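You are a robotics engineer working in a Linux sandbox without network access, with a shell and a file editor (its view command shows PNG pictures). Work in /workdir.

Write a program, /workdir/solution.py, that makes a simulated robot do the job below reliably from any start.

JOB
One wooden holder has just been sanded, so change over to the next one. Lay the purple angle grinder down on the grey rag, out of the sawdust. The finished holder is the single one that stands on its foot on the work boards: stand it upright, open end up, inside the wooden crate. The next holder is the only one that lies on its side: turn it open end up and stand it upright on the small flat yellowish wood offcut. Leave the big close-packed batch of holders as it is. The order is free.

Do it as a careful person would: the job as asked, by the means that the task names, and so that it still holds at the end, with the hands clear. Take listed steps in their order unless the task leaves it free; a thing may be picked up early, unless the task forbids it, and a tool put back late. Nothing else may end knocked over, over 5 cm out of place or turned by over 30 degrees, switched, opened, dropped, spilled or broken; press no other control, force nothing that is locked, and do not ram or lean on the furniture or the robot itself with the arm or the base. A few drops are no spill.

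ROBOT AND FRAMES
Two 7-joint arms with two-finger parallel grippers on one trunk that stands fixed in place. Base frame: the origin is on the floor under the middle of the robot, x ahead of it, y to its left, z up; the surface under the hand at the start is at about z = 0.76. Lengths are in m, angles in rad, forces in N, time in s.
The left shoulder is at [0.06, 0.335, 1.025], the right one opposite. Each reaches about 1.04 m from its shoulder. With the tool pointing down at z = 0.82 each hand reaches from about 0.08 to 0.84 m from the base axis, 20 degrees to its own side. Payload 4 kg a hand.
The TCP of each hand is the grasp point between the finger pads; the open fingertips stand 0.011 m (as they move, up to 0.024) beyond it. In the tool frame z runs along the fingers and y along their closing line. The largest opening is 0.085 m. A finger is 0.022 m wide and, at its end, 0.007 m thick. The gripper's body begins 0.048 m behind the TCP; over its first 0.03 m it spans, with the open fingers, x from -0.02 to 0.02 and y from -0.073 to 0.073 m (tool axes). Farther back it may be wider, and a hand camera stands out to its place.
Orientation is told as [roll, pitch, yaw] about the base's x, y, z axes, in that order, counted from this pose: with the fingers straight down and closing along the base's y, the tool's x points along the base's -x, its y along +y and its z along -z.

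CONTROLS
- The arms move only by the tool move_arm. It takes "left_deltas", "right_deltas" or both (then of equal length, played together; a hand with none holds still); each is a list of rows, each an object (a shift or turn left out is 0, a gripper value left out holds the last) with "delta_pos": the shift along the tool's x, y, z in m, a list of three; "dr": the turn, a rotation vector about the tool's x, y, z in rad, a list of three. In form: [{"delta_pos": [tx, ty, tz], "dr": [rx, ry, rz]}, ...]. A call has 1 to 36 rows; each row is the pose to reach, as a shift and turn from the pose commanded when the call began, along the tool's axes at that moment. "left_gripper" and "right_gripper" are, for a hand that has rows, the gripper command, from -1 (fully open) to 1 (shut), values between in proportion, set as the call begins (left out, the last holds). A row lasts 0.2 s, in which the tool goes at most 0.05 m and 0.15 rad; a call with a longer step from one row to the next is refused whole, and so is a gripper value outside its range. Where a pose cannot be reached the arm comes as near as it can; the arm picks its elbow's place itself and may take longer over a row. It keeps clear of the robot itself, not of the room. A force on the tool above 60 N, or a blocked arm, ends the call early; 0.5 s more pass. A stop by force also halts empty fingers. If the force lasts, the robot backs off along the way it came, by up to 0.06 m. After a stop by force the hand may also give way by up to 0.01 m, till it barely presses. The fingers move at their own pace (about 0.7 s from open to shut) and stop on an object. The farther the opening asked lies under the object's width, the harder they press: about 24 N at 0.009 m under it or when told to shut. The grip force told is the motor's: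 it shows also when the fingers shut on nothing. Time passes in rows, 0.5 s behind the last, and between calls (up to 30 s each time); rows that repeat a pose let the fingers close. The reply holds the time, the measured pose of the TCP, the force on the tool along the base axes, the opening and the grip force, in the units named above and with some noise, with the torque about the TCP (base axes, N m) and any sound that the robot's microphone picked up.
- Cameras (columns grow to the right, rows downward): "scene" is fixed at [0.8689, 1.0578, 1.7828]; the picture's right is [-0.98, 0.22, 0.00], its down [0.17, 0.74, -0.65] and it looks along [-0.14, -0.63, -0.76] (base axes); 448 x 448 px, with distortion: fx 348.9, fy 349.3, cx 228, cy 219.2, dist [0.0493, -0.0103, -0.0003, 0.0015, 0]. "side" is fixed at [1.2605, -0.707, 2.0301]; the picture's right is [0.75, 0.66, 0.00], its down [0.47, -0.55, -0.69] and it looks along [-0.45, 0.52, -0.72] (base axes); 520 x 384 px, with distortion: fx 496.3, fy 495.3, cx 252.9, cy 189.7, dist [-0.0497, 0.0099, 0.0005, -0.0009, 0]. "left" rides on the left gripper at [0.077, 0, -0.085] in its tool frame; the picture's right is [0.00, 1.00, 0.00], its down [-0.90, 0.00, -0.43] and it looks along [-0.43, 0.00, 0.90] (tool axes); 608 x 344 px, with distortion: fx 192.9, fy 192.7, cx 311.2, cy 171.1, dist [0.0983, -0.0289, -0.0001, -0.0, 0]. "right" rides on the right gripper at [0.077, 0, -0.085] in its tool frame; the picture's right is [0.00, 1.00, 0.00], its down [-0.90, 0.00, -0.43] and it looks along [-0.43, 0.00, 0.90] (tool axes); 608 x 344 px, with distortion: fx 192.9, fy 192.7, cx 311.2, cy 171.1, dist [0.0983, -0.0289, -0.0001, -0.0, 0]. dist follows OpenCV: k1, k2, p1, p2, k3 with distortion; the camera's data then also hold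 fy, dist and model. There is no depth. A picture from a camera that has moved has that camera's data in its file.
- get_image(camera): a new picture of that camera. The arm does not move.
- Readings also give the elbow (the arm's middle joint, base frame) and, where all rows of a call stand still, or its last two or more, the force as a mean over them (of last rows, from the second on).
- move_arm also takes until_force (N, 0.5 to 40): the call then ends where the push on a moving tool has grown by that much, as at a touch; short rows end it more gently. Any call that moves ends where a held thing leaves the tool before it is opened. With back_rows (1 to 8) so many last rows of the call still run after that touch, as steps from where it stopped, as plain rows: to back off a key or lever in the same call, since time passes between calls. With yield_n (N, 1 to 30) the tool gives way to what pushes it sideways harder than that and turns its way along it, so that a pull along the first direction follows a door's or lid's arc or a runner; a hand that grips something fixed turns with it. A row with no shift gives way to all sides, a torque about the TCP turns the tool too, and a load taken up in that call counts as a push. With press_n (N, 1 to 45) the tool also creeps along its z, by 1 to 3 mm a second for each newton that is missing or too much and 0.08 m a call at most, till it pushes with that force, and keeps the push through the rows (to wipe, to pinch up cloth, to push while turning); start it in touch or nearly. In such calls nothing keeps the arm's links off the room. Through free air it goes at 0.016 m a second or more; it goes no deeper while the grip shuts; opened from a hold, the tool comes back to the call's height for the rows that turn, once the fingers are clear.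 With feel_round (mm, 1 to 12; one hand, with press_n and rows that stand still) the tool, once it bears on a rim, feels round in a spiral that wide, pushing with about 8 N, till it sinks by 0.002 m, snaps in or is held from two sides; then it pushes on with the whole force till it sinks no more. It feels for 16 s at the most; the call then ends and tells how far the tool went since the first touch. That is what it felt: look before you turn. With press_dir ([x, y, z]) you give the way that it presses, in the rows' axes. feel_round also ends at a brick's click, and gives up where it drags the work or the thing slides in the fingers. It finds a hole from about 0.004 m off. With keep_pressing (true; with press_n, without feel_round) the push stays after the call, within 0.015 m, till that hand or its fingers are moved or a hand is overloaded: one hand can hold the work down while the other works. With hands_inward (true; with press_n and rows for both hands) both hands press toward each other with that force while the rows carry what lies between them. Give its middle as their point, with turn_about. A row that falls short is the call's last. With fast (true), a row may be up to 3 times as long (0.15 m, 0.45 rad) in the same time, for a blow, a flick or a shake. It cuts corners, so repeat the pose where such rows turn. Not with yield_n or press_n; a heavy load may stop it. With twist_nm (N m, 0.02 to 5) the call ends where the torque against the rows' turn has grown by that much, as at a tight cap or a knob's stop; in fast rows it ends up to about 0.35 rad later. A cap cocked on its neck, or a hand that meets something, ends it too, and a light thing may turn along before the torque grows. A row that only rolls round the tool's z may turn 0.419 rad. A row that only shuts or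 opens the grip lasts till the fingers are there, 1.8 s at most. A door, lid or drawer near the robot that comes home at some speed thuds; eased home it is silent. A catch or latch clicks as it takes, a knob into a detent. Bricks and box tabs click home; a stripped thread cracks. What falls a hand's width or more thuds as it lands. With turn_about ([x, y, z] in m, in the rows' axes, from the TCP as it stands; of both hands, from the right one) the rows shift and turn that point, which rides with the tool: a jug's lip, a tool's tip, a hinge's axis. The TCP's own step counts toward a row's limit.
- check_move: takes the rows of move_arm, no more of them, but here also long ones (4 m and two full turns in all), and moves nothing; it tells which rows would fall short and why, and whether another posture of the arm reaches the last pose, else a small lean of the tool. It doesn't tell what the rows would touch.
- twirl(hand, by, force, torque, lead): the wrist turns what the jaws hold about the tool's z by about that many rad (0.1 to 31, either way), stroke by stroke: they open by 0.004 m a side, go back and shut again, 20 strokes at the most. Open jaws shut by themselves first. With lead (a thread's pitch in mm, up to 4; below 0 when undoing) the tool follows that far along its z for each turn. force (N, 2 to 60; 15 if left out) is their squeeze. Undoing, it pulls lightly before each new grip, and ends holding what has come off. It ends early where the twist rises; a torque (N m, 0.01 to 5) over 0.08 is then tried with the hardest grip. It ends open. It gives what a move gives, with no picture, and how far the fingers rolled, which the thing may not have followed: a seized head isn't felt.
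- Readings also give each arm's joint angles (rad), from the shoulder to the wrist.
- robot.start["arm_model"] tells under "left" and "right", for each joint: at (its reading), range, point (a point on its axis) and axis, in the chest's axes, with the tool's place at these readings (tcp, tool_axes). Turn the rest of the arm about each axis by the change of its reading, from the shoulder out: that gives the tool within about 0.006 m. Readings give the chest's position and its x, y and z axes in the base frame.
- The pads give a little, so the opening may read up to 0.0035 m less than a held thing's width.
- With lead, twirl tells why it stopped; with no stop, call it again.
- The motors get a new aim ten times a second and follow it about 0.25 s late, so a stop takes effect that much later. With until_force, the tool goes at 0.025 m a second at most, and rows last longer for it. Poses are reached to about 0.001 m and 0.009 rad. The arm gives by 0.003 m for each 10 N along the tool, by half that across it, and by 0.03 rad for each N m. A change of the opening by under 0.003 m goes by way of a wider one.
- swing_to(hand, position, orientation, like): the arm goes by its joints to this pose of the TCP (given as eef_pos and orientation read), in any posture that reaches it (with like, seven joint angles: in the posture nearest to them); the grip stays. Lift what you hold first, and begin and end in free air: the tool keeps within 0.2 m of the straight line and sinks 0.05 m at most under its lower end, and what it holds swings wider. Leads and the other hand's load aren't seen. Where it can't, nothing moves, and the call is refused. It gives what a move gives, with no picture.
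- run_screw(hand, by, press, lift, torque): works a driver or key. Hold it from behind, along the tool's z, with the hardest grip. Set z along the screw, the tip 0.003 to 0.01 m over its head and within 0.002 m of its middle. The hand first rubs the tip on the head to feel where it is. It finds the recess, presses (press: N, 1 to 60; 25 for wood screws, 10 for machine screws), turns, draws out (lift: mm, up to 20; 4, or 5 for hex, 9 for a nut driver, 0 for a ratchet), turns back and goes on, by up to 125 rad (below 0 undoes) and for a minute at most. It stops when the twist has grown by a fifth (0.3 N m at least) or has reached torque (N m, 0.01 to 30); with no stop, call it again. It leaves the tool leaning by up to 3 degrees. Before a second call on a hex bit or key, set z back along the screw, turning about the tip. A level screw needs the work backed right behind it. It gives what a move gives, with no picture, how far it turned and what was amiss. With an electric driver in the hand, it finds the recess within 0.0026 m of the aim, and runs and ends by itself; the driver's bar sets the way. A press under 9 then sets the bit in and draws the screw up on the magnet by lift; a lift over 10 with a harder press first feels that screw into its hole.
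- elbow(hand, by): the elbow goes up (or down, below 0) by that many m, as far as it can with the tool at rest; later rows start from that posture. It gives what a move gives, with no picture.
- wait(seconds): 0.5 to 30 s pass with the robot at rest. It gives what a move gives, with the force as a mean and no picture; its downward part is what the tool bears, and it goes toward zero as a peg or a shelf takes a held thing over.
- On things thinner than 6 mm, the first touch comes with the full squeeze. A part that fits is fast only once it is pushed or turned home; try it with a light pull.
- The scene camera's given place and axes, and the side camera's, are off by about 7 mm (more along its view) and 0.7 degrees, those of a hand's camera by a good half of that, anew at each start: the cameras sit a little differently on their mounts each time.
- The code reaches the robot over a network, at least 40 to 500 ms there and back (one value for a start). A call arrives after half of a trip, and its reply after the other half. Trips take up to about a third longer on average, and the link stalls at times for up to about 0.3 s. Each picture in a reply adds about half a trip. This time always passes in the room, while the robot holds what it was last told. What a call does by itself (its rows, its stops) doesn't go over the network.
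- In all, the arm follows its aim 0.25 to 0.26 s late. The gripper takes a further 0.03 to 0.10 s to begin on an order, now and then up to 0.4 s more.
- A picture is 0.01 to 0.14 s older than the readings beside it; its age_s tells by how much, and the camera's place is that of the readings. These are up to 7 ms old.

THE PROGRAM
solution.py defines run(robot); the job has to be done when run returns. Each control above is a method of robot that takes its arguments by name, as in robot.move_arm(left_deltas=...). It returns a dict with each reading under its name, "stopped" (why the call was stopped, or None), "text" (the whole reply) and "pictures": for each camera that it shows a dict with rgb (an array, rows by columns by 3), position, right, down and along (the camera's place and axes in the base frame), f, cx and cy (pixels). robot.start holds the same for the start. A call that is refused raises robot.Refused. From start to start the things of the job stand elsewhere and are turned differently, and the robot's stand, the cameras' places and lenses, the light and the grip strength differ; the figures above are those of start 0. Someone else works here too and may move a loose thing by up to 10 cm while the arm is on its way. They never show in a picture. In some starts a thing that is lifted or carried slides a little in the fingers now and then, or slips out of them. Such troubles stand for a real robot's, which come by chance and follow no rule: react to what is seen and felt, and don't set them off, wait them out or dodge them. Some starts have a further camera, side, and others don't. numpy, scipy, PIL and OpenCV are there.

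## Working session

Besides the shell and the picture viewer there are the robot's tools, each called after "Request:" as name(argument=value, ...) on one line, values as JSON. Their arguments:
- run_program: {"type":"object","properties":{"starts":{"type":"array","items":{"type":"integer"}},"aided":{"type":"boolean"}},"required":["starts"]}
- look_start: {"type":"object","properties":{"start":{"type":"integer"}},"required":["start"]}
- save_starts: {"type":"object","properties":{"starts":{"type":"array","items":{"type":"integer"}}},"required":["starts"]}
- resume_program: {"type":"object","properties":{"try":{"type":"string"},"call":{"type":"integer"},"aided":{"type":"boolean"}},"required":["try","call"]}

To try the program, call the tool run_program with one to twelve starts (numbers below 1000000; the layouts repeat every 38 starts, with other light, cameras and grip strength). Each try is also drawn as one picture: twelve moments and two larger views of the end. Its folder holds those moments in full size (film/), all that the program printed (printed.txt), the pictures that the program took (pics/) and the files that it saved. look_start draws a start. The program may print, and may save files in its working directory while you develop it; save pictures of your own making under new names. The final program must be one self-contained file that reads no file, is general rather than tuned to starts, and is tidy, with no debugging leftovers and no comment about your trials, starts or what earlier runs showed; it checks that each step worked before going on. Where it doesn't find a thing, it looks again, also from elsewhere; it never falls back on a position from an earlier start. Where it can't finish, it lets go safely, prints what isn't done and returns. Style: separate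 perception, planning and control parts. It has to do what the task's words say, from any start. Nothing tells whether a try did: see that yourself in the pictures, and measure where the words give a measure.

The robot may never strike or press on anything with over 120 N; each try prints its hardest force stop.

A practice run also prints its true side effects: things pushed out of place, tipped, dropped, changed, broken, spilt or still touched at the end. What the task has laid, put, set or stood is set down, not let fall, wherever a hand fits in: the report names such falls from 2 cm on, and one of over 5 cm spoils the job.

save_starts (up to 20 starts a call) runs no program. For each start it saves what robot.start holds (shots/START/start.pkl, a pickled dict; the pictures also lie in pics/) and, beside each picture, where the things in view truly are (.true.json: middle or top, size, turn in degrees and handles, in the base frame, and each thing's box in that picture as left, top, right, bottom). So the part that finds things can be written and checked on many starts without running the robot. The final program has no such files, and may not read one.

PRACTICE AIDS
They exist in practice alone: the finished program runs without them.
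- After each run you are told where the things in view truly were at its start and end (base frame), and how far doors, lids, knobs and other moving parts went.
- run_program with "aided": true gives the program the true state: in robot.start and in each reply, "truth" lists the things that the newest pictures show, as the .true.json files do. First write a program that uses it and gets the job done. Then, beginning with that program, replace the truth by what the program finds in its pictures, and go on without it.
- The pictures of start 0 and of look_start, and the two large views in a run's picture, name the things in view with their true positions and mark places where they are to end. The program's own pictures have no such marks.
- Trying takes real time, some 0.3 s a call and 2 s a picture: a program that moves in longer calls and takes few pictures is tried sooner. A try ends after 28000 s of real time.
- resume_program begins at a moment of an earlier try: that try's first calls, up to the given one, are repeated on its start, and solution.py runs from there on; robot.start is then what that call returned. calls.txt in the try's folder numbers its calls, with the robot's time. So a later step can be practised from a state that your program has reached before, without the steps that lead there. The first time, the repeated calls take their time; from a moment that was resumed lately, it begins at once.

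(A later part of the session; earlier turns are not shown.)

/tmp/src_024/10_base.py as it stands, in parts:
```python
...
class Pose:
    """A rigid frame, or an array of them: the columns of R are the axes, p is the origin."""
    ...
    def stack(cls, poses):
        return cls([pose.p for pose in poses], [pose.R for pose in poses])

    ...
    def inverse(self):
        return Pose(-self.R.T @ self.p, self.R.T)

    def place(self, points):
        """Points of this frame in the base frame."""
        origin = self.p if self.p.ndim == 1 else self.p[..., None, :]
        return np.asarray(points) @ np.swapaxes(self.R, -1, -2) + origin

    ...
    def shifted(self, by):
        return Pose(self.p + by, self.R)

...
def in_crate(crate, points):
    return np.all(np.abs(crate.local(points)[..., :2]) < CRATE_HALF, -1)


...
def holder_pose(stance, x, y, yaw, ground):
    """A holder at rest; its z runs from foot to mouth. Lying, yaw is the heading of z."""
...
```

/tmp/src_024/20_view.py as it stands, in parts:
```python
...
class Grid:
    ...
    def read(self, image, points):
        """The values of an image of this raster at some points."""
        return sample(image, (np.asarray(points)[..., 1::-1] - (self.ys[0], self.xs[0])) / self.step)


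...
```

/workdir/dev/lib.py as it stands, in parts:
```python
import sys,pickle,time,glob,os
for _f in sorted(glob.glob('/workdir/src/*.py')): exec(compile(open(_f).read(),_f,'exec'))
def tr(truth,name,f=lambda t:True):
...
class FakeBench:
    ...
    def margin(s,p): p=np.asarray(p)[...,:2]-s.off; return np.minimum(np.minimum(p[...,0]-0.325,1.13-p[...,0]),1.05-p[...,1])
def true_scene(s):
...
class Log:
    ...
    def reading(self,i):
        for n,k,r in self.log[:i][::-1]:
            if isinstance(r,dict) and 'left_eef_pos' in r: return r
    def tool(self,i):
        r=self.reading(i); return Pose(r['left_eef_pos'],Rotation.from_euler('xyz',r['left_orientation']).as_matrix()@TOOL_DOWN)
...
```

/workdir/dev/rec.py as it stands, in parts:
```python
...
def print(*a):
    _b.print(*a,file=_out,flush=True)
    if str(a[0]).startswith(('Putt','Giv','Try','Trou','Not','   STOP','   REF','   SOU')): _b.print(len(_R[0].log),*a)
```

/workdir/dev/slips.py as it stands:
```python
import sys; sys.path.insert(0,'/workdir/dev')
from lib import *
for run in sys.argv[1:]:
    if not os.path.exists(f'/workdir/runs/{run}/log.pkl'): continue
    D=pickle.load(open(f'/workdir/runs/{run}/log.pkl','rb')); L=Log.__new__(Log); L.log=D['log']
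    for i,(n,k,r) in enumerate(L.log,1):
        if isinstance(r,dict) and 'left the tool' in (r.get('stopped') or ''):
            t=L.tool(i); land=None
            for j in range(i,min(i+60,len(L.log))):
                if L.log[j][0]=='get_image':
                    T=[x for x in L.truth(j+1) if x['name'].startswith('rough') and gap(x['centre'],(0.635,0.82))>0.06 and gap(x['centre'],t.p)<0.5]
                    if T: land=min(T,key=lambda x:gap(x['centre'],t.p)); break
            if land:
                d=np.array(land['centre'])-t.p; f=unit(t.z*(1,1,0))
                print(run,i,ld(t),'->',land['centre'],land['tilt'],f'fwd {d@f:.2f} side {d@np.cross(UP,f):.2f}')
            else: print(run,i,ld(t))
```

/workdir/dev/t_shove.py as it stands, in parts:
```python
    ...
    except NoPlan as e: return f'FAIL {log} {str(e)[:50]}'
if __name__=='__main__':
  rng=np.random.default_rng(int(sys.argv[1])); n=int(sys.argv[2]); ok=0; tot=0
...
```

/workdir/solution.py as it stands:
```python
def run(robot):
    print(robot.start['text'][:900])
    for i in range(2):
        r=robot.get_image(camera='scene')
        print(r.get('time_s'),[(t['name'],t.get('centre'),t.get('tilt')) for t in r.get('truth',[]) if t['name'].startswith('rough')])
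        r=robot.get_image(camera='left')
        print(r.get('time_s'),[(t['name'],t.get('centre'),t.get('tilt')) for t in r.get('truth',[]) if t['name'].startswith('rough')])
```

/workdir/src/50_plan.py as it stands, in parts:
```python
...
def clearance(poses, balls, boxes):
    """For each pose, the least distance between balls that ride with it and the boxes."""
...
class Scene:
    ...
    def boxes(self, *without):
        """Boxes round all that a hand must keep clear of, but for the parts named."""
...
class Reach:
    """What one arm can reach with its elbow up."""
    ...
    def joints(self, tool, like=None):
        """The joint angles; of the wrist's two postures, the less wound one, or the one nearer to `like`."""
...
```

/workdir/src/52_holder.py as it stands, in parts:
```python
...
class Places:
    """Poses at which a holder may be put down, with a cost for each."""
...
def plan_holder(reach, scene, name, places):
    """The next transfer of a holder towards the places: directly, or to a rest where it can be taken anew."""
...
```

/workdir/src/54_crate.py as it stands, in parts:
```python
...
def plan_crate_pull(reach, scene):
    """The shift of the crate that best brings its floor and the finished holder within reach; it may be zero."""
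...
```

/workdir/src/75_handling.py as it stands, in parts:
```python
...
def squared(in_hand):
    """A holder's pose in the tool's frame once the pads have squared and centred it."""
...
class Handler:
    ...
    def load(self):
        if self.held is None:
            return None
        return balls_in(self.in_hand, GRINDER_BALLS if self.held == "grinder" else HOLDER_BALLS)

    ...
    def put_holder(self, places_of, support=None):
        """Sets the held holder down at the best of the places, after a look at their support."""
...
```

Request:
resume_program(try="028_start32", call=246, aided=true)

```text
start 32: the program ran to its end; ended at 442 s after 4 calls; force stops 0; side effects: rough tipped; picture: runs/029_start32/film.png
truly, at the start (base frame, m): angle grinder middle [0.764, -0.038, 0.816], turned -4.0 degrees; grey rag middle [0.6, 0.189, 0.795]; rough wooden holder middle [1.007, 0.265, 0.841], turned 26.0 degrees; crate top [0.948, 0.588, 0.794], turned -1.0 degrees; rough wooden holder middle [0.635, 0.82, 0.814], turned -160.0 degrees; wood offcut middle [0.455, 0.408, 0.793], turned 135.0 degrees; sanded wooden holder middle [0.381, -0.44, 0.819], turned -89.0 degrees; sanded wooden holder middle [0.453, -0.454, 0.819], turned 91.0 degrees; sanded wooden holder middle [0.453, -0.374, 0.819], turned 179.0 degrees; sanded wooden holder middle [0.384, -0.526, 0.819], turned 0.0 degrees; sanded wooden holder middle [0.456, -0.535, 0.819], turned 0.0 degrees; sanded wooden holder middle [0.529, -0.461, 0.819], turned -180.0 degrees; sanded wooden holder middle [0.388, -0.607, 0.819], turned -90.0 degrees; sanded wooden holder middle [0.533, -0.537, 0.819], turned -90.0 degrees; sanded wooden holder middle [0.461, -0.613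, 0.819], turned -91.0 degrees; sanded wooden holder middle [0.605, -0.452, 0.819], turned -90.0 degrees
truly, at the end (base frame, m): angle grinder middle [0.764, -0.038, 0.816], turned -4.0 degrees; grey rag middle [0.6, 0.189, 0.795]; rough wooden holder middle [0.758, 0.136, 0.815], turned 47.0 degrees; crate top [0.972, 0.587, 0.794], turned 4.0 degrees; rough wooden holder middle [0.635, 0.82, 0.814], turned -160.0 degrees; wood offcut middle [0.455, 0.408, 0.793], turned 135.0 degrees; speed dial middle [0.689, -0.068, 0.807], turned to 90.0 degrees (shut 0.0, open 180.0); grinder switch middle [0.798, -0.046, 0.85], slid to -0.0 (shut 0.0, open 0.012); mounted sanding disc middle [0.885, 0.028, 0.832], turned -4.0 degrees; sanding pad middle [0.885, 0.017, 0.831], turned to -0.0 degrees (shut 0.0, open 360.0); sanded wooden holder middle [0.453, -0.454, 0.819], turned 91.0 degrees; sanded wooden holder middle [0.381, -0.44, 0.819], turned -89.0 degrees; sanded wooden holder middle [0.456, -0.535, 0.819], turned 0.0 degrees; sanded wooden holder middle [0.529, -0.461, 0.819], turned -180.0 degrees; sanded wooden holder middle [0.453, -0.374, 0.819], turned 179.0 degrees; sanded wooden holder middle [0.384, -0.526, 0.819], turned 0.0 degrees
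truly, parts that move: sanding pad turns from 0 (shut) to 360 (open) degrees: -0 at the start, -0 to -0 on the way, -0 at the end; grinder switch slides from 0 (shut) to 12 (open) mm: -0 at the start, -0 to -0 on the way, -0 at the end; speed dial turns from 0 (shut) to 180 (open) degrees: 90 at the start, 90 to 90 on the way, 90 at the end
time_s: 441.1
left_eef_pos: [0.6307, 0.2386, 0.9024]
left_orientation: [-1.217, -0.595, 0.41]
left_force: [0.0, 0.1, -0.1]
left_ft_torque: [0.01, 0.0, 0.0]
left_width: 0.0001
left_grip_force: 24.2
left_joint angles: [-1.063, 1.442, -1.271, 1.899, -0.239, 0.143, -2.262]
left_elbow: [0.2552, 0.7031, 1.0828]
right_eef_pos: [0.4501, -0.46, 1.2002]
right_orientation: [0.0, 0.526, 3.138]
right_force: [0.5, -0.5, 0.2]
right_ft_torque: [-0.05, 0.02, 0.05]
right_width: 0.085
right_grip_force: 0.0
right_joint angles: [-0.45, -0.11, 0.051, 1.602, -0.255, 1.19, 0.536]
right_elbow: [0.0148, -0.3152, 1.4408]
left joints allow a turn about the tool's z of: [6.283, -1.745]
chest position: [0.0, -0.0002, 1.0248]
chest axes: [[1.0, 0.0, 0.0], [0.0, 1.0, 0.0], [0.0, 0.0, 1.0]]
None [('rough wooden holder', [0.758, 0.136, 0.815], 86), ('rough wooden holder', [0.635, 0.82, 0.814], 87)]
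None [('rough wooden holder', [0.758, 0.136, 0.815], 86), ('rough wooden holder', [0.635, 0.82, 0.814], 87)]
None [('rough wooden holder', [0.758, 0.136, 0.815], 86), ('rough wooden holder', [0.635, 0.82, 0.814], 87)]
None [('rough wooden holder', [0.758, 0.136, 0.815], 86), ('rough wooden holder', [0.635, 0.82, 0.814], 87)]
```

```bash
cd /workdir && cp /tmp/solution_clean_028.py solution.py && python3 dev/slips.py $(ls runs | grep -E '^0(1|2)[0-9]_') 2>&1 | tail -80
```

```text
011_start2 71 (0.58,0.70,0.97 h-87 l7v) -> [0.579, 0.738, 0.814] 87 fwd -0.04 side -0.00
011_start2 127 (0.46,0.56,0.93 h-149 l7v) -> [0.453, 0.562, 0.814] 87 fwd 0.00 side -0.00
012_start22 55 (0.82,0.36,1.12 h-3 l40^) -> [0.883, 0.154, 0.814] 87 fwd 0.07 side -0.20
012_start22 398 (0.80,0.23,0.96 h-66 l33^) -> [0.821, 0.211, 0.814] 87 fwd 0.02 side 0.01
012_start22 479 (0.89,0.51,1.01 h22 l41^) -> [0.859, 0.502, 0.853] 0 fwd -0.03 side 0.00
012_start5 62 (0.53,0.58,1.13 h-17 l42^) -> [0.706, 0.57, 0.826] 87 fwd 0.17 side 0.04
012_start5 91 (0.66,0.64,1.08 h52 l17^) -> [0.68, 0.571, 0.826] 87 fwd -0.04 side -0.06
012_start5 314 (0.43,0.83,0.94 h45 l5^) -> [0.428, 0.791, 0.814] 87 fwd -0.03 side -0.02
015_start16 105 (0.84,0.27,1.08 h-29 l35^) -> [0.966, 0.266, 0.814] 87 fwd 0.11 side 0.06
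015_start18 78 (0.96,0.14,1.07 h-1 l55^) -> [0.869, 0.127, 0.814] 87 fwd -0.09 side -0.01
015_start18 115 (0.61,0.54,1.08 h98 l22^) -> [0.554, 0.403, 0.814] 87 fwd -0.12 side 0.07
017_start25 253 (0.44,0.37,0.94 h143 l25v) -> [0.416, 0.414, 0.814] 87 fwd 0.05 side -0.02
018_start26 255 (0.61,0.46,0.98 h90 l47v) -> [0.618, 0.493, 0.814] 87 fwd 0.03 side -0.00
018_start26 432 (0.67,0.31,0.96 h74 l35^) -> [0.687, 0.327, 0.841] 0 fwd 0.02 side -0.01
018_start3 46 (0.83,0.12,0.92 h-30 l31^) -> [0.857, 0.131, 0.841] 0 fwd 0.02 side 0.03
019_start2 82 (0.76,0.23,0.99 h-32 l40^) -> [0.806, 0.226, 0.841] 0 fwd 0.04 side 0.02
019_start2 123 (0.81,0.23,1.01 h-28 l40^) -> [0.933, 0.123, 0.814] 87 fwd 0.16 side -0.03
019_start2 168 (0.72,0.31,0.90 h-43 l33^) -> [0.78, 0.228, 0.814] 87 fwd 0.10 side -0.03
019_start2 243 (0.78,0.50,1.15 h17 l34^) -> [0.581, 0.263, 0.822] 79 fwd -0.26 side -0.16
019_start22 373 (0.45,0.64,0.93 h-68 l0v) -> [0.456, 0.547, 0.841] 0 fwd 0.09 side -0.03
019_start9 129 (0.88,0.42,0.94 h6 l25^) -> [0.892, 0.42, 0.853] 0 fwd 0.01 side -0.00
019_start9 254 (0.47,0.66,0.93 h-19 l37v) -> [0.564, 0.654, 0.814] 87 fwd 0.09 side 0.03
020_start39 52 (0.85,0.25,1.13 h18 l50^) -> [0.773, 0.328, 0.814] 87 fwd -0.05 side 0.09
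020_start45 83 (0.80,0.19,0.97 h19 l50^) -> [0.878, 0.123, 0.814] 87 fwd 0.05 side -0.09
020_start45 239 (0.42,0.34,0.96 h73 l56v) -> [0.36, 0.195, 0.814] 87 fwd -0.16 side 0.01
020_start49 88 (0.90,0.36,0.99 h21 l45^) -> [0.957, 0.383, 0.826] 87 fwd 0.06 side 0.00
020_start49 163 (0.73,0.38,1.15 h17 l30^) -> [0.46, 0.377, 0.814] 87 fwd -0.26 side 0.08
020_start49 525 (0.51,0.61,1.00 h-60 l47v) -> [0.384, 0.763, 0.814] 87 fwd -0.19 side -0.03
020_start62 89 (0.83,0.20,1.05 h-45 l50^) -> [0.963, 0.249, 0.814] 87 fwd 0.06 side 0.13
020_start62 256 (0.55,0.82,0.95 h32 l59^) -> [0.465, 0.969, 0.814] 87 fwd 0.01 side 0.17
023_start58 97 (0.81,0.35,1.05 h-5 l45^) -> [0.734, 0.282, 0.814] 87 fwd -0.07 side -0.07
023_start58 170 (0.77,0.63,1.18 h22 l51^) -> [0.855, 0.635, 0.826] 87 fwd 0.08 side -0.03
023_start58 544 (0.74,0.64,0.95 h9 l14^) -> [0.728, 0.64, 0.826] 87 fwd -0.01 side 0.00
023_start58 612 (0.45,0.79,1.04 h-45 l42v) -> [0.463, 0.77, 0.814] 87 fwd 0.02 side -0.01
023_start59 162 (0.96,0.59,0.93 h34 l50^) -> [0.978, 0.566, 0.853] 0 fwd 0.00 side -0.03
023_start59 324 (0.39,0.49,0.96 h152 l37v) -> [0.329, 0.379, 0.814] 87 fwd 0.00 side 0.13
023_start76 119 (0.81,0.29,1.13 h30 l44^) -> [1.143, 0.353, 0.814] 87 fwd 0.32 side -0.12
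023_start76 246 (0.53,0.54,0.93 h40 l15v) -> [0.533, 0.667, 0.841] 0 fwd 0.08 side 0.09
023_start82 80 (0.82,0.28,1.13 h23 l55^) -> [0.71, 0.131, 0.815] 86 fwd -0.16 side -0.09
023_start82 117 (0.64,0.45,1.09 h52 l6^) -> [0.527, 0.456, 0.814] 87 fwd -0.07 side 0.09
025_start25 289 (0.94,0.15,0.93 h-11 l40^) -> [0.965, 0.137, 0.841] 0 fwd 0.03 side -0.00
025_start25 605 (0.94,0.19,0.91 h8 l36v) -> [0.94, 0.218, 0.814] 87 fwd 0.01 side 0.03
026_start114 86 (0.89,0.60,1.04 h17 l41^) -> [0.951, 0.596, 0.826] 87 fwd 0.06 side -0.02
026_start114 157 (0.65,0.62,1.08 h-29 l33^) -> [0.513, 0.756, 0.814] 87 fwd -0.19 side 0.06
026_start114 207 (0.86,0.49,0.97 h39 l40^) -> [0.779, 0.432, 0.826] 87 fwd -0.10 side 0.00
026_start114 1056 (0.39,0.82,1.07 h-75 l3v) -> [0.364, 0.744, 0.814] 87 fwd 0.07 side -0.05
026_start114 1100 (0.62,0.56,1.13 h61 l34v) -> [0.757, 0.623, 0.826] 87 fwd 0.12 side -0.10
026_start114 1143 (0.74,0.61,0.96 h42 l23^) -> [0.755, 0.622, 0.826] 87 fwd 0.02 side 0.00
026_start81 113 (0.85,0.23,0.91 h-50 l35^) -> [0.85, 0.194, 0.841] 0 fwd 0.03 side -0.02
026_start81 158 (0.82,0.20,1.08 h-29 l25^) -> [0.885, 0.28, 0.814] 87 fwd 0.02 side 0.11
026_start81 233 (0.77,0.23,0.95 h60 l23^) -> [0.796, 0.233, 0.814] 87 fwd 0.01 side -0.02
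026_start81 268 (0.61,0.49,1.08 h89 l25^) -> [0.564, 0.57, 0.826] 87 fwd 0.08 side 0.05
026_start81 352 (0.67,0.52,0.97 h-55 l40^) -> [0.584, 0.589, 0.826] 87 fwd -0.11 side -0.03
026_start81 432 (0.41,0.85,0.98 h16 l43v) -> [0.463, 0.858, 0.814] 87 fwd 0.05 side -0.00
026_start81 486 (0.68,0.51,0.93 h-57 l39^) -> [0.653, 0.522, 0.853] 0 fwd -0.03 side -0.01
026_start92 217 (0.54,0.80,0.88 h135 l38^) -> [0.525, 0.816, 0.814] 87 fwd 0.02 side -0.00
026_start95 171 (0.44,0.69,0.97 h-59 l40v) -> [0.423, 0.638, 0.814] 87 fwd 0.04 side -0.04
026_start97 177 (0.53,0.79,0.91 h-59 l7^) -> [0.546, 0.762, 0.814] 87 fwd 0.03 side -0.00
027_start102 191 (0.41,0.48,0.97 h169 l26v) -> [0.351, 0.517, 0.814] 87 fwd 0.06 side -0.02
027_start115 160 (0.46,0.81,0.88 h-34 l22^) -> [0.506, 0.788, 0.814] 87 fwd 0.04 side 0.01
027_start115 202 (0.42,0.69,0.93 h-12 l41v) -> [0.467, 0.694, 0.814] 87 fwd 0.04 side 0.02
027_start85 233 (0.53,0.67,0.88 h-44 l24^) -> [0.577, 0.633, 0.814] 87 fwd 0.06 side 0.01
027_start85 284 (0.43,0.53,0.96 h-44 l67v) -> [0.342, 0.475, 0.814] 87 fwd -0.02 side -0.10
027_start86 80 (0.58,0.47,1.17 h55 l50^) -> [0.611, 0.46, 0.853] 0 fwd 0.01 side -0.03
027_start86 251 (0.38,0.68,0.93 h-18 l38v) -> [0.449, 0.688, 0.814] 87 fwd 0.07 side 0.03
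027_start86 332 (0.36,0.62,0.90 h-32 l20v) -> [0.36, 0.616, 0.814] 87 fwd 0.01 side -0.00
027_start86 373 (0.35,0.61,0.89 h-25 l18v) -> [0.349, 0.624, 0.814] 87 fwd -0.01 side 0.01
027_start90 83 (0.80,0.23,1.07 h-34 l35^) -> [0.854, 0.3, 0.814] 87 fwd 0.00 side 0.09
027_start90 126 (0.82,0.24,0.90 h59 l43^) -> [0.846, 0.255, 0.814] 87 fwd 0.03 side -0.02
```

```bash
cd /workdir && cat src/40_colour.py && cat dev/t_plan.py && cat dev/c2.py
```

```text
# =============================================================================
# Perception: grinder, rag and bare boards, by colour and parallax
# =============================================================================

def ramp(value, zero, one):
    return np.clip((value - zero) / (one - zero), 0, 1)


def grinder_colours(view):
    """Per pixel: how purple, how black or purple, and how red it is, against the wood all round."""
    wood = np.median(view.channels[::4, ::4][view.free[::4, ::4] > 0.5], 0)
    light, blue, green = np.moveaxis(view.channels - wood, -1, 0)
    purple = ramp(blue, 0.30, 0.45) * ramp(green, -0.35, -0.60) * ramp(green + 0.4 * blue, -0.05, -0.25)
    body = np.maximum(purple, ramp(blue, 0.2, 0.35) * ramp(light, -0.3, -0.6))
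    red = ramp(blue, 0.0, -0.2) * ramp(green, -0.8, -1.3)
    return blur(np.stack([purple, body, red], -1).astype(np.float32), 0.8)


class GrinderBody(Model):
    """A round body, purple in front and black behind, told from what lies beside and beyond it."""

    track_steps = (0.012, 0.012, 0.08)

    def __init__(self):
        rows = []    # along the axis, beside it as seen, the weights of purple and of body
        for along in np.arange(GRINDER_TAIL + 0.014, GRINDER_NECK - 0.004, 0.008):
            purple = 1.0 if along > GRINDER_SEAM else -1.0
            for side in (-1, 1):
                rows += [(along, side * share * GRINDER_RADIUS, purple / 2, 0.5) for share in (0.5, 0.88)]
                if along < 0.05:
                    rows.append((along, side * 1.15 * GRINDER_RADIUS, -0.5, -0.7))
        for beside in np.linspace(-0.02, 0.02, 6):
            rows += [(GRINDER_NECK + 0.006, beside, -1, 0), (GRINDER_TAIL - 0.008, beside, 0, -0.5)]
        self.along, self.beside, *weights = np.array(rows).T
        self.weights = np.transpose(weights)
        self.worth = np.maximum(self.weights.sum(1), self.weights[:, 1]).clip(0)
        self.doubt = 0.15 * self.worth.sum()

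    def evidence(self, view, poses, crate):
        centres = poses.place(np.outer(self.along, (1, 0, 0)))
        axis = poses.R[:, None, :, 0]
        across = np.cross(axis, view.pose.p - centres)
        across /= np.linalg.norm(across, axis=-1, keepdims=True)
        bulge = np.sqrt(np.maximum(GRINDER_RADIUS ** 2 - self.beside ** 2, 0))
        points = centres + self.beside[:, None] * across + bulge[:, None] * np.cross(across, axis)
        pixels = view.project(points)
        weight = view.sees(points, pixels, crate)
        response = np.sum(sample(view.grinder_colours, pixels)[..., :2] * self.weights, -1)
        return np.sum(response * weight, 1), weight @ self.worth


GRINDER_BODY = GrinderBody()


def with_pad(views, body):
    """The grinder's frame, rolled about its axis to where the red rim of the pad shows."""
    angles = np.linspace(0, 2 * np.pi, 36, endpoint=False)
    rim = GRINDER_PAD + GRINDER_PAD_RADIUS * np.stack([np.cos(angles), 0 * angles, np.sin(angles)], -1)
    poses = Pose.stack([body @ Pose(R=turn([roll, 0, 0])) for roll in angles])
    red = sum(sample(blur(view.grinder_colours[..., 2], 3), view.project(poses.place(rim))).sum(1)
              for view in views)
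    return poses[np.argmax(red)]


def find_grinder(views, ground, near=None, crate=None):
    grid = search_grid(near, 0.30, 0.005)
    z = ground + GRINDER_LYING_HEIGHT
    layers = [view.top_down(view.grinder_colours[..., 0], grid, z, crate, 2.5) for view in views]
    purple = sum(colour * valid for colour, valid in layers) / (sum(valid for _, valid in layers) + 0.5)
    middle = grid.at(*np.unravel_index(np.argmax(blur(purple, 5)), purple.shape))

    def pose_of(x, y, yaw):
        return flat_pose(x, y, z, yaw)

    ahead = (GRINDER_SEAM + GRINDER_NECK) / 2
    starts = [(*(middle - ahead * level(yaw)[:2]), yaw) for yaw in deg(np.arange(0, 360, 10))]
    start = starts[np.argmax(GRINDER_BODY.score(views, Pose.stack([pose_of(*start) for start in starts]), crate))]
    body = GRINDER_BODY.refine(views, pose_of, start, (0.008, 0.008, 0.08), crate)
    return Sighting(with_pad(views, body.pose), body.score)


def disc(radius, grid):
    size = 2 * int(radius / grid.step) + 1
    return cv2.getStructuringElement(cv2.MORPH_ELLIPSE, (size, size))


def disc_mean(image, radius, grid):
    kernel = disc(radius, grid).astype(np.float32)
    return cv2.filter2D(image.astype(np.float32), -1, kernel / kernel.sum())


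def filled_hull(mask):
    hull = np.zeros(mask.shape, np.uint8)
    if mask.any():
        cv2.fillConvexPoly(hull, cv2.convexHull(np.argwhere(mask)[:, ::-1].astype(np.int32)), 1)
    return hull > 0


class BenchMap:
    """The bench from above. Views agree on the grain of bare boards, and disagree on what is raised."""

    def __init__(self, views, ground, crate):
        self.grid = grid = Grid(*BENCH, 0.004)
        grain, valid = map(np.array, zip(*(board_texture(view, grid, ground, crate) for view in views)))
        grain, count = grain * valid, valid.sum(0)
        power = np.sum(grain ** 2, 0) / count.clip(1)
        shared = (grain.sum(0) ** 2 - count * power) / (count * (count - 1)).clip(1)
        spread = np.where(count > 1, power - shared, 0)
        self.raised = ramp(blur(spread, 2), 0.08, 0.25)
        flat = blur(shared, 6) > 0.6 * blur(power, 6) + 0.01
        self.top = filled_hull(cv2.erode(flat.astype(np.uint8), disc(0.02, grid)) > 0)
        framed = np.pad(self.top, 1).astype(np.uint8)
        self.inwards = grid.step * cv2.distanceTransform(framed, cv2.DIST_L2, 5)[1:-1, 1:-1]
        bare = disc_mean((self.raised > 0.5) | (count < 2) | ~self.top, 0.07, grid) < 0.06
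        self.bare = grid.at(*(8 * np.argwhere(bare[::8, ::8]).T))    # places (x, y) with nothing close by

    def margin(self, points):
        """How far these points lie inside the edges of the bench."""
        return self.grid.read(self.inwards, points)


def greyness(views, grid, ground, crate):
    """Blue against green from above, chiefly from the nearest view, and where that is known."""
    z = ground + 0.012
    total, weights = 0.0, 1e-6
    for view in views:
        log, valid = view.top_down(view.log, grid, z, crate, 1.8)
        weight = valid * (log[..., 1] < np.log(260)) / np.sum((grid.points(z) - view.pose.p) ** 2, -1) ** 3
        total, weights = total + weight * (log[..., 2] - log[..., 1]), weights + weight
    known = weights > 1e-3
    return np.where(known, total / weights, np.median((total / weights)[known])).astype(np.float32), known


@dataclass
class Rag:
    outline: np.ndarray
    middle: np.ndarray      # of the cloth's bulk: where it lies in folds it counts more


def find_rag(views, ground, crate, bench, near=None):
    """The rag, or None: an evenly grey patch with folds, amid warmer wood."""
    grid = bench.grid
    grey, known = greyness(views, grid, ground, crate)
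    ring = [(0.16 * level(a)[:2] / grid.step).round().astype(int) for a in np.arange(12) * np.pi / 6]
    smooth = blur(grey, 5)
    wood = np.median([np.roll(smooth, offset, (0, 1)) for offset in ring], 0)
    mottle = np.sqrt(np.maximum(blur(grey ** 2, 3) - blur(grey, 3) ** 2, 0))
    cloth = ramp(grey - wood, 0.02, 0.07) * ramp(grey - wood, 0.26, 0.20) * ramp(mottle, 0.06, 0.03)
    if near is None:
        score = disc_mean(cloth * bench.top * (0.3 + 0.7 * bench.raised), 0.07, grid)
    else:
        score = disc_mean(cloth * known, 0.09, grid) / disc_mean(known, 0.09, grid).clip(0.4)
        score *= gap(grid.points(0), near) < 0.13
    seed = np.unravel_index(np.argmax(score), score.shape)
    if score[seed] < 0.25:
        return None
    away = gap(grid.points(0), grid.at(*seed))
    contrast = np.median(grey[(away < 0.09) & (cloth * known > 0.2)]) - wood[seed]
    alike = (np.abs((blur(grey, 0.7) - wood[seed]) / contrast - 1.15) < 0.65) & (away < 0.16) & known
    alike = cv2.morphologyEx(alike.astype(np.uint8), cv2.MORPH_CLOSE, disc(0.005, grid))
    covered = ~known & (away < 0.07)
    labels = cv2.connectedComponents(cv2.morphologyEx(alike | covered, cv2.MORPH_OPEN, disc(0.022, grid)))[1]
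    core = labels[(away < 0.05) & (labels > 0)]
    if not len(core):
        return None
    patch = filled_hull(labels == np.bincount(core).argmax())
    points = grid.at(*np.nonzero(patch))
    return Rag(cv2.convexHull(points.astype(np.float32)), np.average(points, 0, bench.raised[patch] + 0.1))
exec(open('/workdir/dev/lib.py').read())
os.chdir('/workdir')
def tryit(f):
    try: return f()
    except Trouble as e: return e
for s in map(int,sys.argv[1:]):
    S,st=true_scene(s); R=Reach(st,'left'); t=time.time(); out=[str(s)]
    sh=tryit(lambda:plan_crate_pull(R,S))
    if isinstance(sh,Trouble):
        sh=tryit(lambda:plan_crate_pull(R,replace(S,next=offcut_places(R,S).poses[6]))); out.append('NEXT FIRST')
    out.append(str(sh) if isinstance(sh,Trouble) else f'pull {np.linalg.norm(sh):.2f} {time.time()-t:.0f}s')
    for name,pl in (('finished',crate_places),('next',offcut_places)):
        if name=='finished' and isinstance(sh,Trouble): continue
        S1=replace(S,crate=S.crate.shifted(sh)) if name=='finished' else S
        for k in range(4):
            p=tryit(lambda:plan_holder(R,S1,name,pl(R,S1)))
            if isinstance(p,Trouble): out.append(str(p)); break
            g=getattr(S1,name).inverse()@p.pick
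            out.append(f'{name[0]} {p.kind} {ld(p.pick)} s{np.degrees(np.arccos(np.abs(g.inverse().R[1,:2]).max().clip(0,1))):.0f}')
            S1=replace(S1,**{name:p.target})
            if p.kind=='place': break
    S1=S
    for k in range(4):
        p=tryit(lambda:plan_grinder(R,S1))
        if isinstance(p,Trouble): out.append(str(p)); break
        out.append(f'g {ld(p.pick)}>{p.target.p[:2].round(3)} {np.degrees(p.target.yaw):.0f}'); S1=replace(S1,grinder=p.target)
        if p.kind=='place': break
    print(' | '.join(out),f'{time.time()-t:.0f}s',flush=True)
import sys; sys.path.insert(0,'/workdir/dev')
from lib import *
L=Log(sys.argv[1]); a,b=int(sys.argv[2]),int(sys.argv[3]); R=Reach(L.start,'left')
for i in range(a,b+1):
    n,k,r=L.log[i-1]
    if isinstance(r,str): print(i,n,'REF',r[:100]); continue
    if n=='check_move': print(i,n,r['text'][28:120].replace('\n',' ')); continue
    if n=='get_image': continue
    t=L.tool(i); print(i,n,len(k.get('left_deltas',[])),f"({t.p[0]:.3f},{t.p[1]:.3f},{t.p[2]:.3f})",ld(t)[-12:],'F',r['left_force'],'q',np.round(r['left_joint angles'],2).tolist(),'m',round(float(R.upper+R.fore-np.linalg.norm(R._span(t))),4),'t',r['time_s'],(r.get('stopped') or '')[:60])
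```

```bash
cd /workdir && cat runs/027_start86/trace.txt | cut -c1-150 | head -120
```

```text
   3 swing (0.450,-0.460,1.200 h0 l30^)
   4 swing (0.450,0.460,1.200 h0 l30^)
  34 see crate 0.50 [0.736 0.535 0.785] err[-2, -3, -9] tilt 0/None
  34 find_rag [0.606 0.188] area 0.037
  34 see finished 0.51 [0.9   0.177 0.844] err[-1, -2, 3] tilt 0/0
  34 see next 0.54 [0.634 0.818 0.817] err[-1, -2, 3] tilt 87/87
  34 see offcut 0.74 [0.391 0.443 0.785] err[0, -1, -8] tilt 0/0
  34 see grinder 0.70 [ 0.762 -0.041  0.819] err[-3, -3, 3] tilt 10/97
  34 plan_holder (0.900,0.177,0.886 h22 l35^) skew 0 -> [0.755 0.538 0.856] place
  38 track 0.15 d[0, -3, 0] err[-60, -28, 3] tilt 0/0
Trouble with standing the finished holder in the crate: the finished holder is no longer where it was.
  45 track 0.48 d[3, -2, 0] err[1, -5, -9] tilt 0/None
  58 see finished 0.54 [0.959 0.201 0.844] err[-1, -1, 3] tilt 0/0
  58 plan_holder (0.959,0.201,0.886 h22 l50^) skew 0 -> [0.762 0.498 0.856] place
  65 track 0.47 d[0, -2, 0] err[-1, -3, 3] tilt 0/0
  66 feel_towards False left 1mm (0.916,0.183,0.923 h21 l50^)
  67 track 0.45 d[0, 0, 0] err[-1, -3, 3] tilt 0/0
  68 feel_towards False left 1mm (0.959,0.198,0.886 h22 l50^)
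  69 grasp 0.0716
  73 find 0.56 d[-1, -1, 5] 0deg err[-5, -3, 9] tilt 0/0
   SOUND 78 heard thud
   STOP 80 move_arm stopped in row 1 (left hand): the held thing left the tool; the commanded pose is now the measured one
Trouble with standing the finished holder in the crate: the arm was stopped: stopped in row 1 (left hand): the held thing left the tool; the commanded
  86 track 0.48 d[3, -2, 0] err[1, -5, -9] tilt 0/None
 106 see finished 0.43 [0.611 0.459 0.856] err[0, -1, 3] tilt 0/0
 106 plan_crate_pull [-0.059 -0.01   0.   ]
 115 track 0.33 d[3, 0, 0] err[1, -3, -9] tilt 0/None
 116 feel_towards False left 0mm (0.585,0.511,0.977 h9 l15^)
 117 feel_towards True left 12mm (0.567,0.509,0.977 h10 l15^)
 135 swing (0.623,0.491,1.204 h37 l15^)
 136 see crate 0.47 [0.676 0.525 0.785] err[0, -3, -9] tilt 0/None
 136 plan_holder (0.555,0.453,0.897 h-127 l25v) skew 0 -> [0.682 0.486 0.856] place
 142 track 0.59 d[-1, -1, 0] err[2, -2, 3] tilt 0/0
 143 feel_towards False left 0mm (0.569,0.472,0.951 h-126 l25v)
 144 track 0.59 d[0, 1, 0] err[2, -2, 3] tilt 0/0
 145 feel_towards False left 0mm (0.554,0.452,0.896 h-126 l25v)
 146 grasp 0.0688
 150 find 0.59 d[0, 0, 1] 0deg err[1, 0, 3] tilt 1/1
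 159 find 0.52 d[0, -1, -1] 0deg err[0, 0, 3] tilt 1/1
 161 feel_towards True left 18mm (0.665,0.468,0.897 h-79 l25v)
 164 track 0.60 d[0, 0, 0] err[2, 0, 3] tilt 0/0
 175 track 0.42 d[1, 0, 0] err[1, -3, -9] tilt 0/None
 176 feel_towards False left 2mm (0.451,0.490,0.976 h8 l15^)
 177 feel_towards True left 12mm (0.468,0.493,0.976 h10 l15^)
 198 see crate 0.48 [0.735 0.535 0.785] err[0, -2, -9] tilt 0/None
 198 plan_holder (0.634,0.818,0.817 h102 l13^) skew 8 -> [0.488 0.852 0.817] rest
 204 track 0.49 d[1, 2, 0] err[1, 0, 3] tilt 87/87
 205 feel_towards False left 2mm (0.638,0.806,0.877 h101 l13^)
 206 track 0.50 d[0, 0, 0] err[1, 0, 3] tilt 87/87
 207 feel_towards False left 2mm (0.637,0.821,0.815 h102 l13^)
 208 grasp 0.0652
 212 find 0.46 d[0, 0, 0] 0deg err[0, -2, 2] tilt 87/87
 220 find 0.40 d[-5, 3, -1] 3deg err[2, -1, 3] tilt 85/84
 222 feel_towards True left 18mm (0.492,0.850,0.820 h149 l10^)
 225 track 0.44 d[-2, 1, 0] err[0, 0, 3] tilt 87/87
 225 plan_holder (0.460,0.868,0.818 h-30 l7^) skew 0 -> [0.391 0.443 0.866] place
 237 track 0.43 d[-2, -1, 0] err[-2, -1, 3] tilt 87/87
 238 feel_towards False left 1mm (0.452,0.871,0.878 h-30 l7^)
 239 track 0.43 d[-1, 0, 0] err[-2, -2, 3] tilt 87/87
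 240 feel_towards False left 1mm (0.458,0.866,0.817 h-30 l7^)
 241 grasp 0.0717
 245 find 0.51 d[1, -1, 0] 1deg err[-1, 0, 4] tilt 89/87
   STOP 251 move_arm stopped in row 8 (left hand): the held thing left the tool; the commanded pose is now the measured one
Trouble with standing the next holder on the offcut: the arm was stopped: stopped in row 8 (left hand): the held thing left the tool; the commanded po
 273 see next 0.50 [0.449 0.685 0.817] err[0, -3, 3] tilt 87/87
 276 swing (0.366,0.489,1.180 h-62 l15^)
 279 track 0.76 d[-1, 0, 0] err[-1, -1, -8] tilt 0/0
 279 plan_holder (0.444,0.709,0.827 h-78 l23v) skew 0 -> [0.36  0.66  0.817] rest
 290 track 0.47 d[1, 3, 0] err[1, 0, 3] tilt 87/87
 291 feel_towards False left 2mm (0.439,0.736,0.881 h-78 l23v)
 292 track 0.44 d[0, 0, 0] err[1, 0, 3] tilt 87/87
 293 feel_towards False left 1mm (0.445,0.712,0.827 h-80 l23v)
 294 grasp 0.0628
 298 find 0.49 d[1, -3, -1] 2deg err[0, 0, 4] tilt 89/89
 307 find 0.45 d[-2, -2, -2] 2deg err[0, 1, 3] tilt 89/90
 309 feel_towards True left 18mm (0.381,0.682,0.828 h-135 l27v)
 312 track 0.51 d[0, -2, 0] err[1, -2, 3] tilt 87/87
 312 plan_holder (0.339,0.637,0.818 h45 l7^) skew 0 -> [0.391 0.443 0.866] place
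 320 track 0.51 d[0, -1, 0] err[1, -3, 3] tilt 87/87
 321 feel_towards False left 1mm (0.333,0.631,0.877 h47 l7^)
 322 track 0.47 d[0, 0, 0] err[1, -3, 3] tilt 87/87
 323 feel_towards False left 1mm (0.340,0.636,0.819 h43 l7^)
 324 grasp 0.072
 328 find 0.47 d[0, 0, -22] 1deg err[-1, -2, 2] tilt 86/87
   STOP 332 move_arm stopped in row 17 (left hand): the held thing left the tool; the commanded pose is now the measured one
Trouble with standing the next holder on the offcut: the arm was stopped: stopped in row 17 (left hand): the held thing left the tool; the commanded p
 349 see next 0.55 [0.36  0.614 0.817] err[0, -2, 3] tilt 87/87
 352 swing (0.366,0.489,1.180 h-62 l15^)
 355 track 0.76 d[-1, 0, 0] err[-1, -2, -8] tilt 0/0
 355 plan_holder (0.355,0.584,0.818 h81 l7^) skew 0 -> [0.391 0.443 0.866] place
 363 track 0.54 d[2, 0, 0] err[2, -2, 3] tilt 87/87
 364 feel_towards False left 1mm (0.355,0.578,0.879 h77 l7^)
 365 track 0.51 d[0, 0, 0] err[2, -2, 3] tilt 87/87
 366 feel_towards False left 1mm (0.357,0.585,0.818 h80 l7^)
 367 grasp 0.0734
 371 find 0.49 d[0, 0, -3] 0deg err[0, -2, 2] tilt 87/88
   STOP 373 move_arm stopped in row 13 (left hand): the held thing left the tool; the commanded pose is now the measured one
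Trouble with standing the next holder on the offcut: the arm was stopped: stopped in row 13 (left hand): the held thing left the tool; the commanded p
 393 see next 0.53 [0.349 0.621 0.817] err[0, -3, 3] tilt 87/87
 396 swing (0.366,0.489,1.180 h-62 l15^)
 401 track 0.76 d[-1, 0, 0] err[-1, -1, -8] tilt 0/0
 401 plan_holder (0.364,0.596,0.818 h120 l7^) skew 0 -> [0.391 0.443 0.866] place
 412 track 0.54 d[2, 2, 0] err[2, -1, 3] tilt 87/87
 413 feel_towards False left 1mm (0.368,0.591,0.877 h118 l7^)
 414 track 0.50 d[0, 0, 0] err[2, -1, 3] tilt 87/87
 415 feel_towards False left 2mm (0.366,0.596,0.818 h118 l7^)
 416 grasp 0.0725
 420 find 0.54 d[0, 0, -2] 1deg err[1, -2, 2] tilt 86/87
 424 find 0.43 d[1, 0, -1] 0deg err[0, 0, 2] tilt 40/41
 425 track 0.65 d[-3, 5, 0] err[-3, 4, -8] tilt 0/0
 434 find 0.36 d[1, -2, 1] 2deg err[1, 0, 3] tilt 2/1
 436 feel_towards True left 19mm (0.386,0.449,0.897 h-55 l81v)
 439 track 0.41 d[4, -4, 0] err[5, -3, 3] tilt 0/0
 439 plan_grinder (0.727,-0.036,0.819 h-7 l15^) -> [ 0.542 -0.041  0.819] slide
 449 track 0.68 d[3, 0, 0] err[0, -3, 3] tilt 10/97
 450 feel_towards False left 2mm (0.710,-0.033,0.878 h-6 l15^)
 451 track 0.64 d[0, 0, 0] err[-3, -3, 3] tilt 10/97
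 452 feel_towards False left 2mm (0.729,-0.037,0.818 h-8 l15^)
 453 grasp 0.0644
 482 see grinder 0.63 [ 0.542 -0.043  0.819] err[-3, -5, 3] tilt 0/97
```

```bash
cd /workdir && cat > dev/expo.py <<'E'
import sys; sys.path.insert(0,'/workdir/dev')
from lib import *
from scipy.stats import norm
def risk(p,off):
    h=max(p[2]-0.782-0.05,0); s=0.025+0.27*h
    m=[p[0]-0.305-off[0],1.15+off[0]-p[0]]
    return [norm.sf((x)/s) for x in m]
tot=np.zeros((2,2)); T=0; rows=[]
for run in sorted(sum((glob.glob(f'/workdir/runs/{r}_*') for r in sys.argv[1:]),[])):
    if not os.path.exists(run+'/log.pkl'): continue
    D=pickle.load(open(run+'/log.pkl','rb')); L=Log.__new__(Log); L.log=D['log']
    off=(0,0); segs=[]; cur=None
    for i,(n,k,r) in enumerate(L.log,1):
        if n!='move_arm' or 'left_deltas' not in k or i<5: continue
        a=L.reading(i-1); 
        held=0.045<a['left_width']<0.08 and a['left_grip_force']>5 and 'left_gripper' not in k
        t=L.tool(i-1)
        if not held or (t.p[1]<0.25 and a['left_width']<0.0665 and t.p[2]<0.87 and abs(t.z[2])>0.9): cur=None; continue
        P=t.place(np.array([d['delta_pos'] for d in k['left_deltas']]))
        dt=(r['time_s']-a['time_s'])/len(P) if isinstance(r,dict) else 0.2
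        if cur is None: cur=dict(P=[],dt=[],i=i); segs.append(cur)
        cur['P']+=list(P); cur['dt']+=[min(dt,0.5)]*len(P)
    for s in segs:
        P=np.array(s['P']); dt=np.array(s['dt']); R=np.array([risk(p,off) for p in P])
        w=R[:,0].argmax()
        rows.append((os.path.basename(run),s['i'],P[0].round(2),P[-1].round(2),dt.sum(),(R*dt[:,None]).sum(0)/dt.sum(),P[w].round(2),P[:,2].max()))
for r in rows:
    if r[5].sum()>0.03: print(r[0],r[1],r[2],r[3],f'{r[4]:.0f}s near {r[5][0]:.3f} far {r[5][1]:.3f}','worst',r[6],f'top {r[7]:.2f}')
print(len(rows),'mean',np.mean([r[5] for r in rows],0))
E
python3 dev/expo.py 026 027
```

```text
026_start114 1090 [0.35 0.71 0.83] [0.64 0.54 1.12] 17s near 0.118 far 0.000 worst [0.35 0.71 1.12] top 1.13
026_start81 428 [0.42 0.84 0.82] [0.42 0.84 1.09] 5s near 0.030 far 0.000 worst [0.42 0.84 1.09] top 1.09
026_start81 584 [0.43 0.87 0.82] [0.37 0.65 0.87] 28s near 0.383 far 0.000 worst [0.17 0.65 0.93] top 0.96
026_start97 214 [0.53 0.79 0.82] [0.37 0.65 0.88] 26s near 0.037 far 0.000 worst [0.37 0.65 0.93] top 0.99
027_start102 226 [0.32 0.52 0.82] [0.38 0.67 0.87] 19s near 0.101 far 0.000 worst [0.32 0.52 0.85] top 0.96
027_start115 252 [0.5  0.69 0.82] [0.45 0.5  0.88] 24s near 0.108 far 0.000 worst [0.26 0.69 0.85] top 0.98
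027_start85 323 [0.32 0.45 0.82] [0.47 0.61 0.8 ] 12s near 0.057 far 0.000 worst [0.32 0.45 0.85] top 0.85
027_start86 296 [0.44 0.71 0.83] [0.38 0.68 0.81] 22s near 0.047 far 0.000 worst [0.4  0.7  1.08] top 1.08
027_start86 326 [0.34 0.64 0.82] [0.36 0.62 0.9 ] 8s near 0.133 far 0.000 worst [0.34 0.64 0.87] top 0.90
027_start86 369 [0.36 0.59 0.82] [0.35 0.61 0.89] 7s near 0.062 far 0.000 worst [0.35 0.61 0.89] top 0.89
027_start86 418 [0.37 0.6  0.82] [0.39 0.45 0.88] 22s near 0.093 far 0.000 worst [0.35 0.64 0.97] top 0.97
152 mean [0.00995339 0.00010889]
```

```bash
cd /workdir && cp -r src /tmp/src_028 && cat > dev/t_carry.py <<'E'
import sys
SRC=sys.argv[1]
exec(open('/workdir/dev/lib.py').read().replace('/workdir/src/',SRC+'/'))
os.chdir('/workdir')
from scipy.stats import norm
from multiprocessing import Pool
class FA(Arm):
    def __init__(s,st):
        s.reach=Reach(st,'left'); s.shut=True; s.width=0.068; s.path=[]; s.jumps=[0]; s.side='left'
    def at(s,p): s.pose=p; s.joints=s.reach.joints(p)
    def _run(s,poses,**k):
        for i in range(len(poses)):
            q=s.reach.joints(poses[i],s.joints); s.jumps.append(np.abs(q-s.joints).max()); s.joints=q; s.path.append(poses[i]); 
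        s.pose=poses[-1]
    def _check_way(s,p): pass
    def _raise_elbow(s): pass
class FL:
    held=None
    def confirm(s,*a): return True
class FH(Handler):
    def look_at_held_holder(s): pass
    def set_down(s,t): s.done=t
def one(job):
    s,k=job; rng=np.random.default_rng(1000*s+k)
    S,st=true_scene(s); arm=FA(st); R=arm.reach; out=[]
    name,pl,sup=('finished',crate_places,'crate') if k in(0,4) else ('next',offcut_places,'offcut')
    try:
        if name=='finished': S=replace(S,crate=S.crate.shifted(plan_crate_pull(R,S)))
    except Trouble: return out
    if k>1:
        while True:
            p=holder_pose('lying',rng.uniform(0.36,0.7),rng.uniform(0.3,0.92),rng.uniform(0,6.3),S.ground)
            if clearance(p,HOLDER_BALLS,S.boxes(name,'bench'))>0.03 and not in_crate(S.crate,p.p): break
        setattr(S,name,p)
    for n in range(4):
        lo=FL(); lo.scene=S; h=FH(arm,lo)
        try:
            t=plan_holder(R,S,name,pl(R,S))
            if t.kind in('slide','drag'): setattr(S,name,t.target); out.append((s,k,t.kind,0,0,0,1,0,0,t.target.p)); continue
            lo.held=name; h.in_hand=squared(t.pick.inverse()@getattr(S,name)); arm.at(t.pick.shifted(HOVER*UP)); arm.path=[arm.pose]; arm.jumps=[0]
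            if t.kind=='rest': h.put_holder(lambda r,sc:Places(Pose.stack([t.target]),np.zeros(1)))
            else: h.put_holder(pl,sup)
        except Trouble as e:
            out.append((s,k,'FAIL '+str(e),0,0,0,1,0,0,np.zeros(3))); break
        P=(Pose.stack(arm.path)@h.in_hand).p; m=S.bench.margin(P)+0.02
        r=norm.sf(m/(0.045+0.27*(P[:,2]-S.ground-0.05).clip(0)))
        out.append((s,k,t.kind,len(P),r.mean(),P[:,2].max(),m.min(),max(arm.jumps),r.sum(),h.done.p))
        setattr(S,name,h.done)
        if t.kind=='place': break
    return out
if __name__=='__main__':
    jobs=[(s,k) for s in range(38) for k in range(5)]
    with Pool(os.cpu_count()) as p: res=sum(p.map(one,jobs,1),[])
    pickle.dump(res,open(sys.argv[2],'wb'))
    for lab,ks in(('finished',(0,)),('next',(1,)),('fallen next',(2,3)),('fallen finished',(4,))):
        A=[r for r in res if r[1] in ks]; B=np.array([r[3:9] for r in A if r[3]])
        print(f"{lab}: carries {len(B)} slides {sum(r[2] in('slide','drag') for r in A)} fails {sum(r[2][0]=='F' for r in A)} rows {B[:,0].mean():.0f} risk {B[:,1].mean():.4f} top {B[:,2].mean():.3f} minmargin {B[:,3].mean():.3f} off {np.sum(B[:,3]<0.02)} jumps>0.3 {np.sum(B[:,4]>0.3)} >0.6 {np.sum(B[:,4]>0.6)}")
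    print([r[:3] for r in res if r[2][0]=='F'])
E
nproc; export OMP_NUM_THREADS=1 OPENBLAS_NUM_THREADS=1; time timeout 570 python3 dev/t_carry.py /tmp/src_028 /tmp/c0.pkl
```

```text
2multiprocessing.pool.RemoteTraceback: 
"""
Traceback (most recent call last):
  File "/workdir/dev/t_carry.py", line 25, in one
    S,st=true_scene(s); arm=FA(st); R=arm.reach; out=[]
         ~~~~~~~~~~^^^
  File "<string>", line 30, in true_scene
TypeError: 'NoneType' object is not subscriptable
"""

The above exception was the direct cause of the following exception:

Traceback (most recent call last):
  File "/workdir/dev/t_carry.py", line 53, in <module>
    with Pool(os.cpu_count()) as p: res=sum(p.map(one,jobs,1),[])
                                            ~~~~~^^^^^^^^^^^^
TypeError: 'NoneType' object is not subscriptable

real	7m33.210s
user	13m38.646s
sys	0m56.689s
```

```bash
cd /workdir && python3 - <<'E'
exec(open('/workdir/dev/lib.py').read())
ok=[]
for s in range(38):
    try: true_scene(s); ok.append(s)
    except Exception as e: pass
print(ok)
E
sed -i 's/    S,st=true_scene(s); arm=FA(st); R=arm.reach; out=\[\]/    try: S,st=true_scene(s)\n    except Exception: return []\n    arm=FA(st); R=arm.reach; out=[]/' dev/t_carry.py
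export OMP_NUM_THREADS=1 OPENBLAS_NUM_THREADS=1; time timeout 570 python3 dev/t_carry.py /tmp/src_028 /tmp/c0.pkl
```

```text
[0, 1, 2, 3, 4, 5, 6, 7, 8, 9, 10, 11, 12, 13, 14, 15, 16, 17, 18, 19, 20, 21, 22, 23, 24, 25, 26, 27]
finished: carries 34 slides 0 fails 0 rows 49 risk 0.0025 top 1.083 minmargin 0.212 off 0 jumps>0.3 1 >0.6 0
next: carries 56 slides 2 fails 0 rows 40 risk 0.0324 top 0.899 minmargin 0.154 off 2 jumps>0.3 0 >0.6 0
fallen next: carries 65 slides 1 fails 0 rows 62 risk 0.0536 top 0.939 minmargin 0.092 off 5 jumps>0.3 0 >0.6 0
fallen finished: carries 44 slides 0 fails 0 rows 50 risk 0.0335 top 1.027 minmargin 0.138 off 3 jumps>0.3 0 >0.6 0
[]
real	6m48.586s
user	12m20.289s
sys	0m53.229s
```

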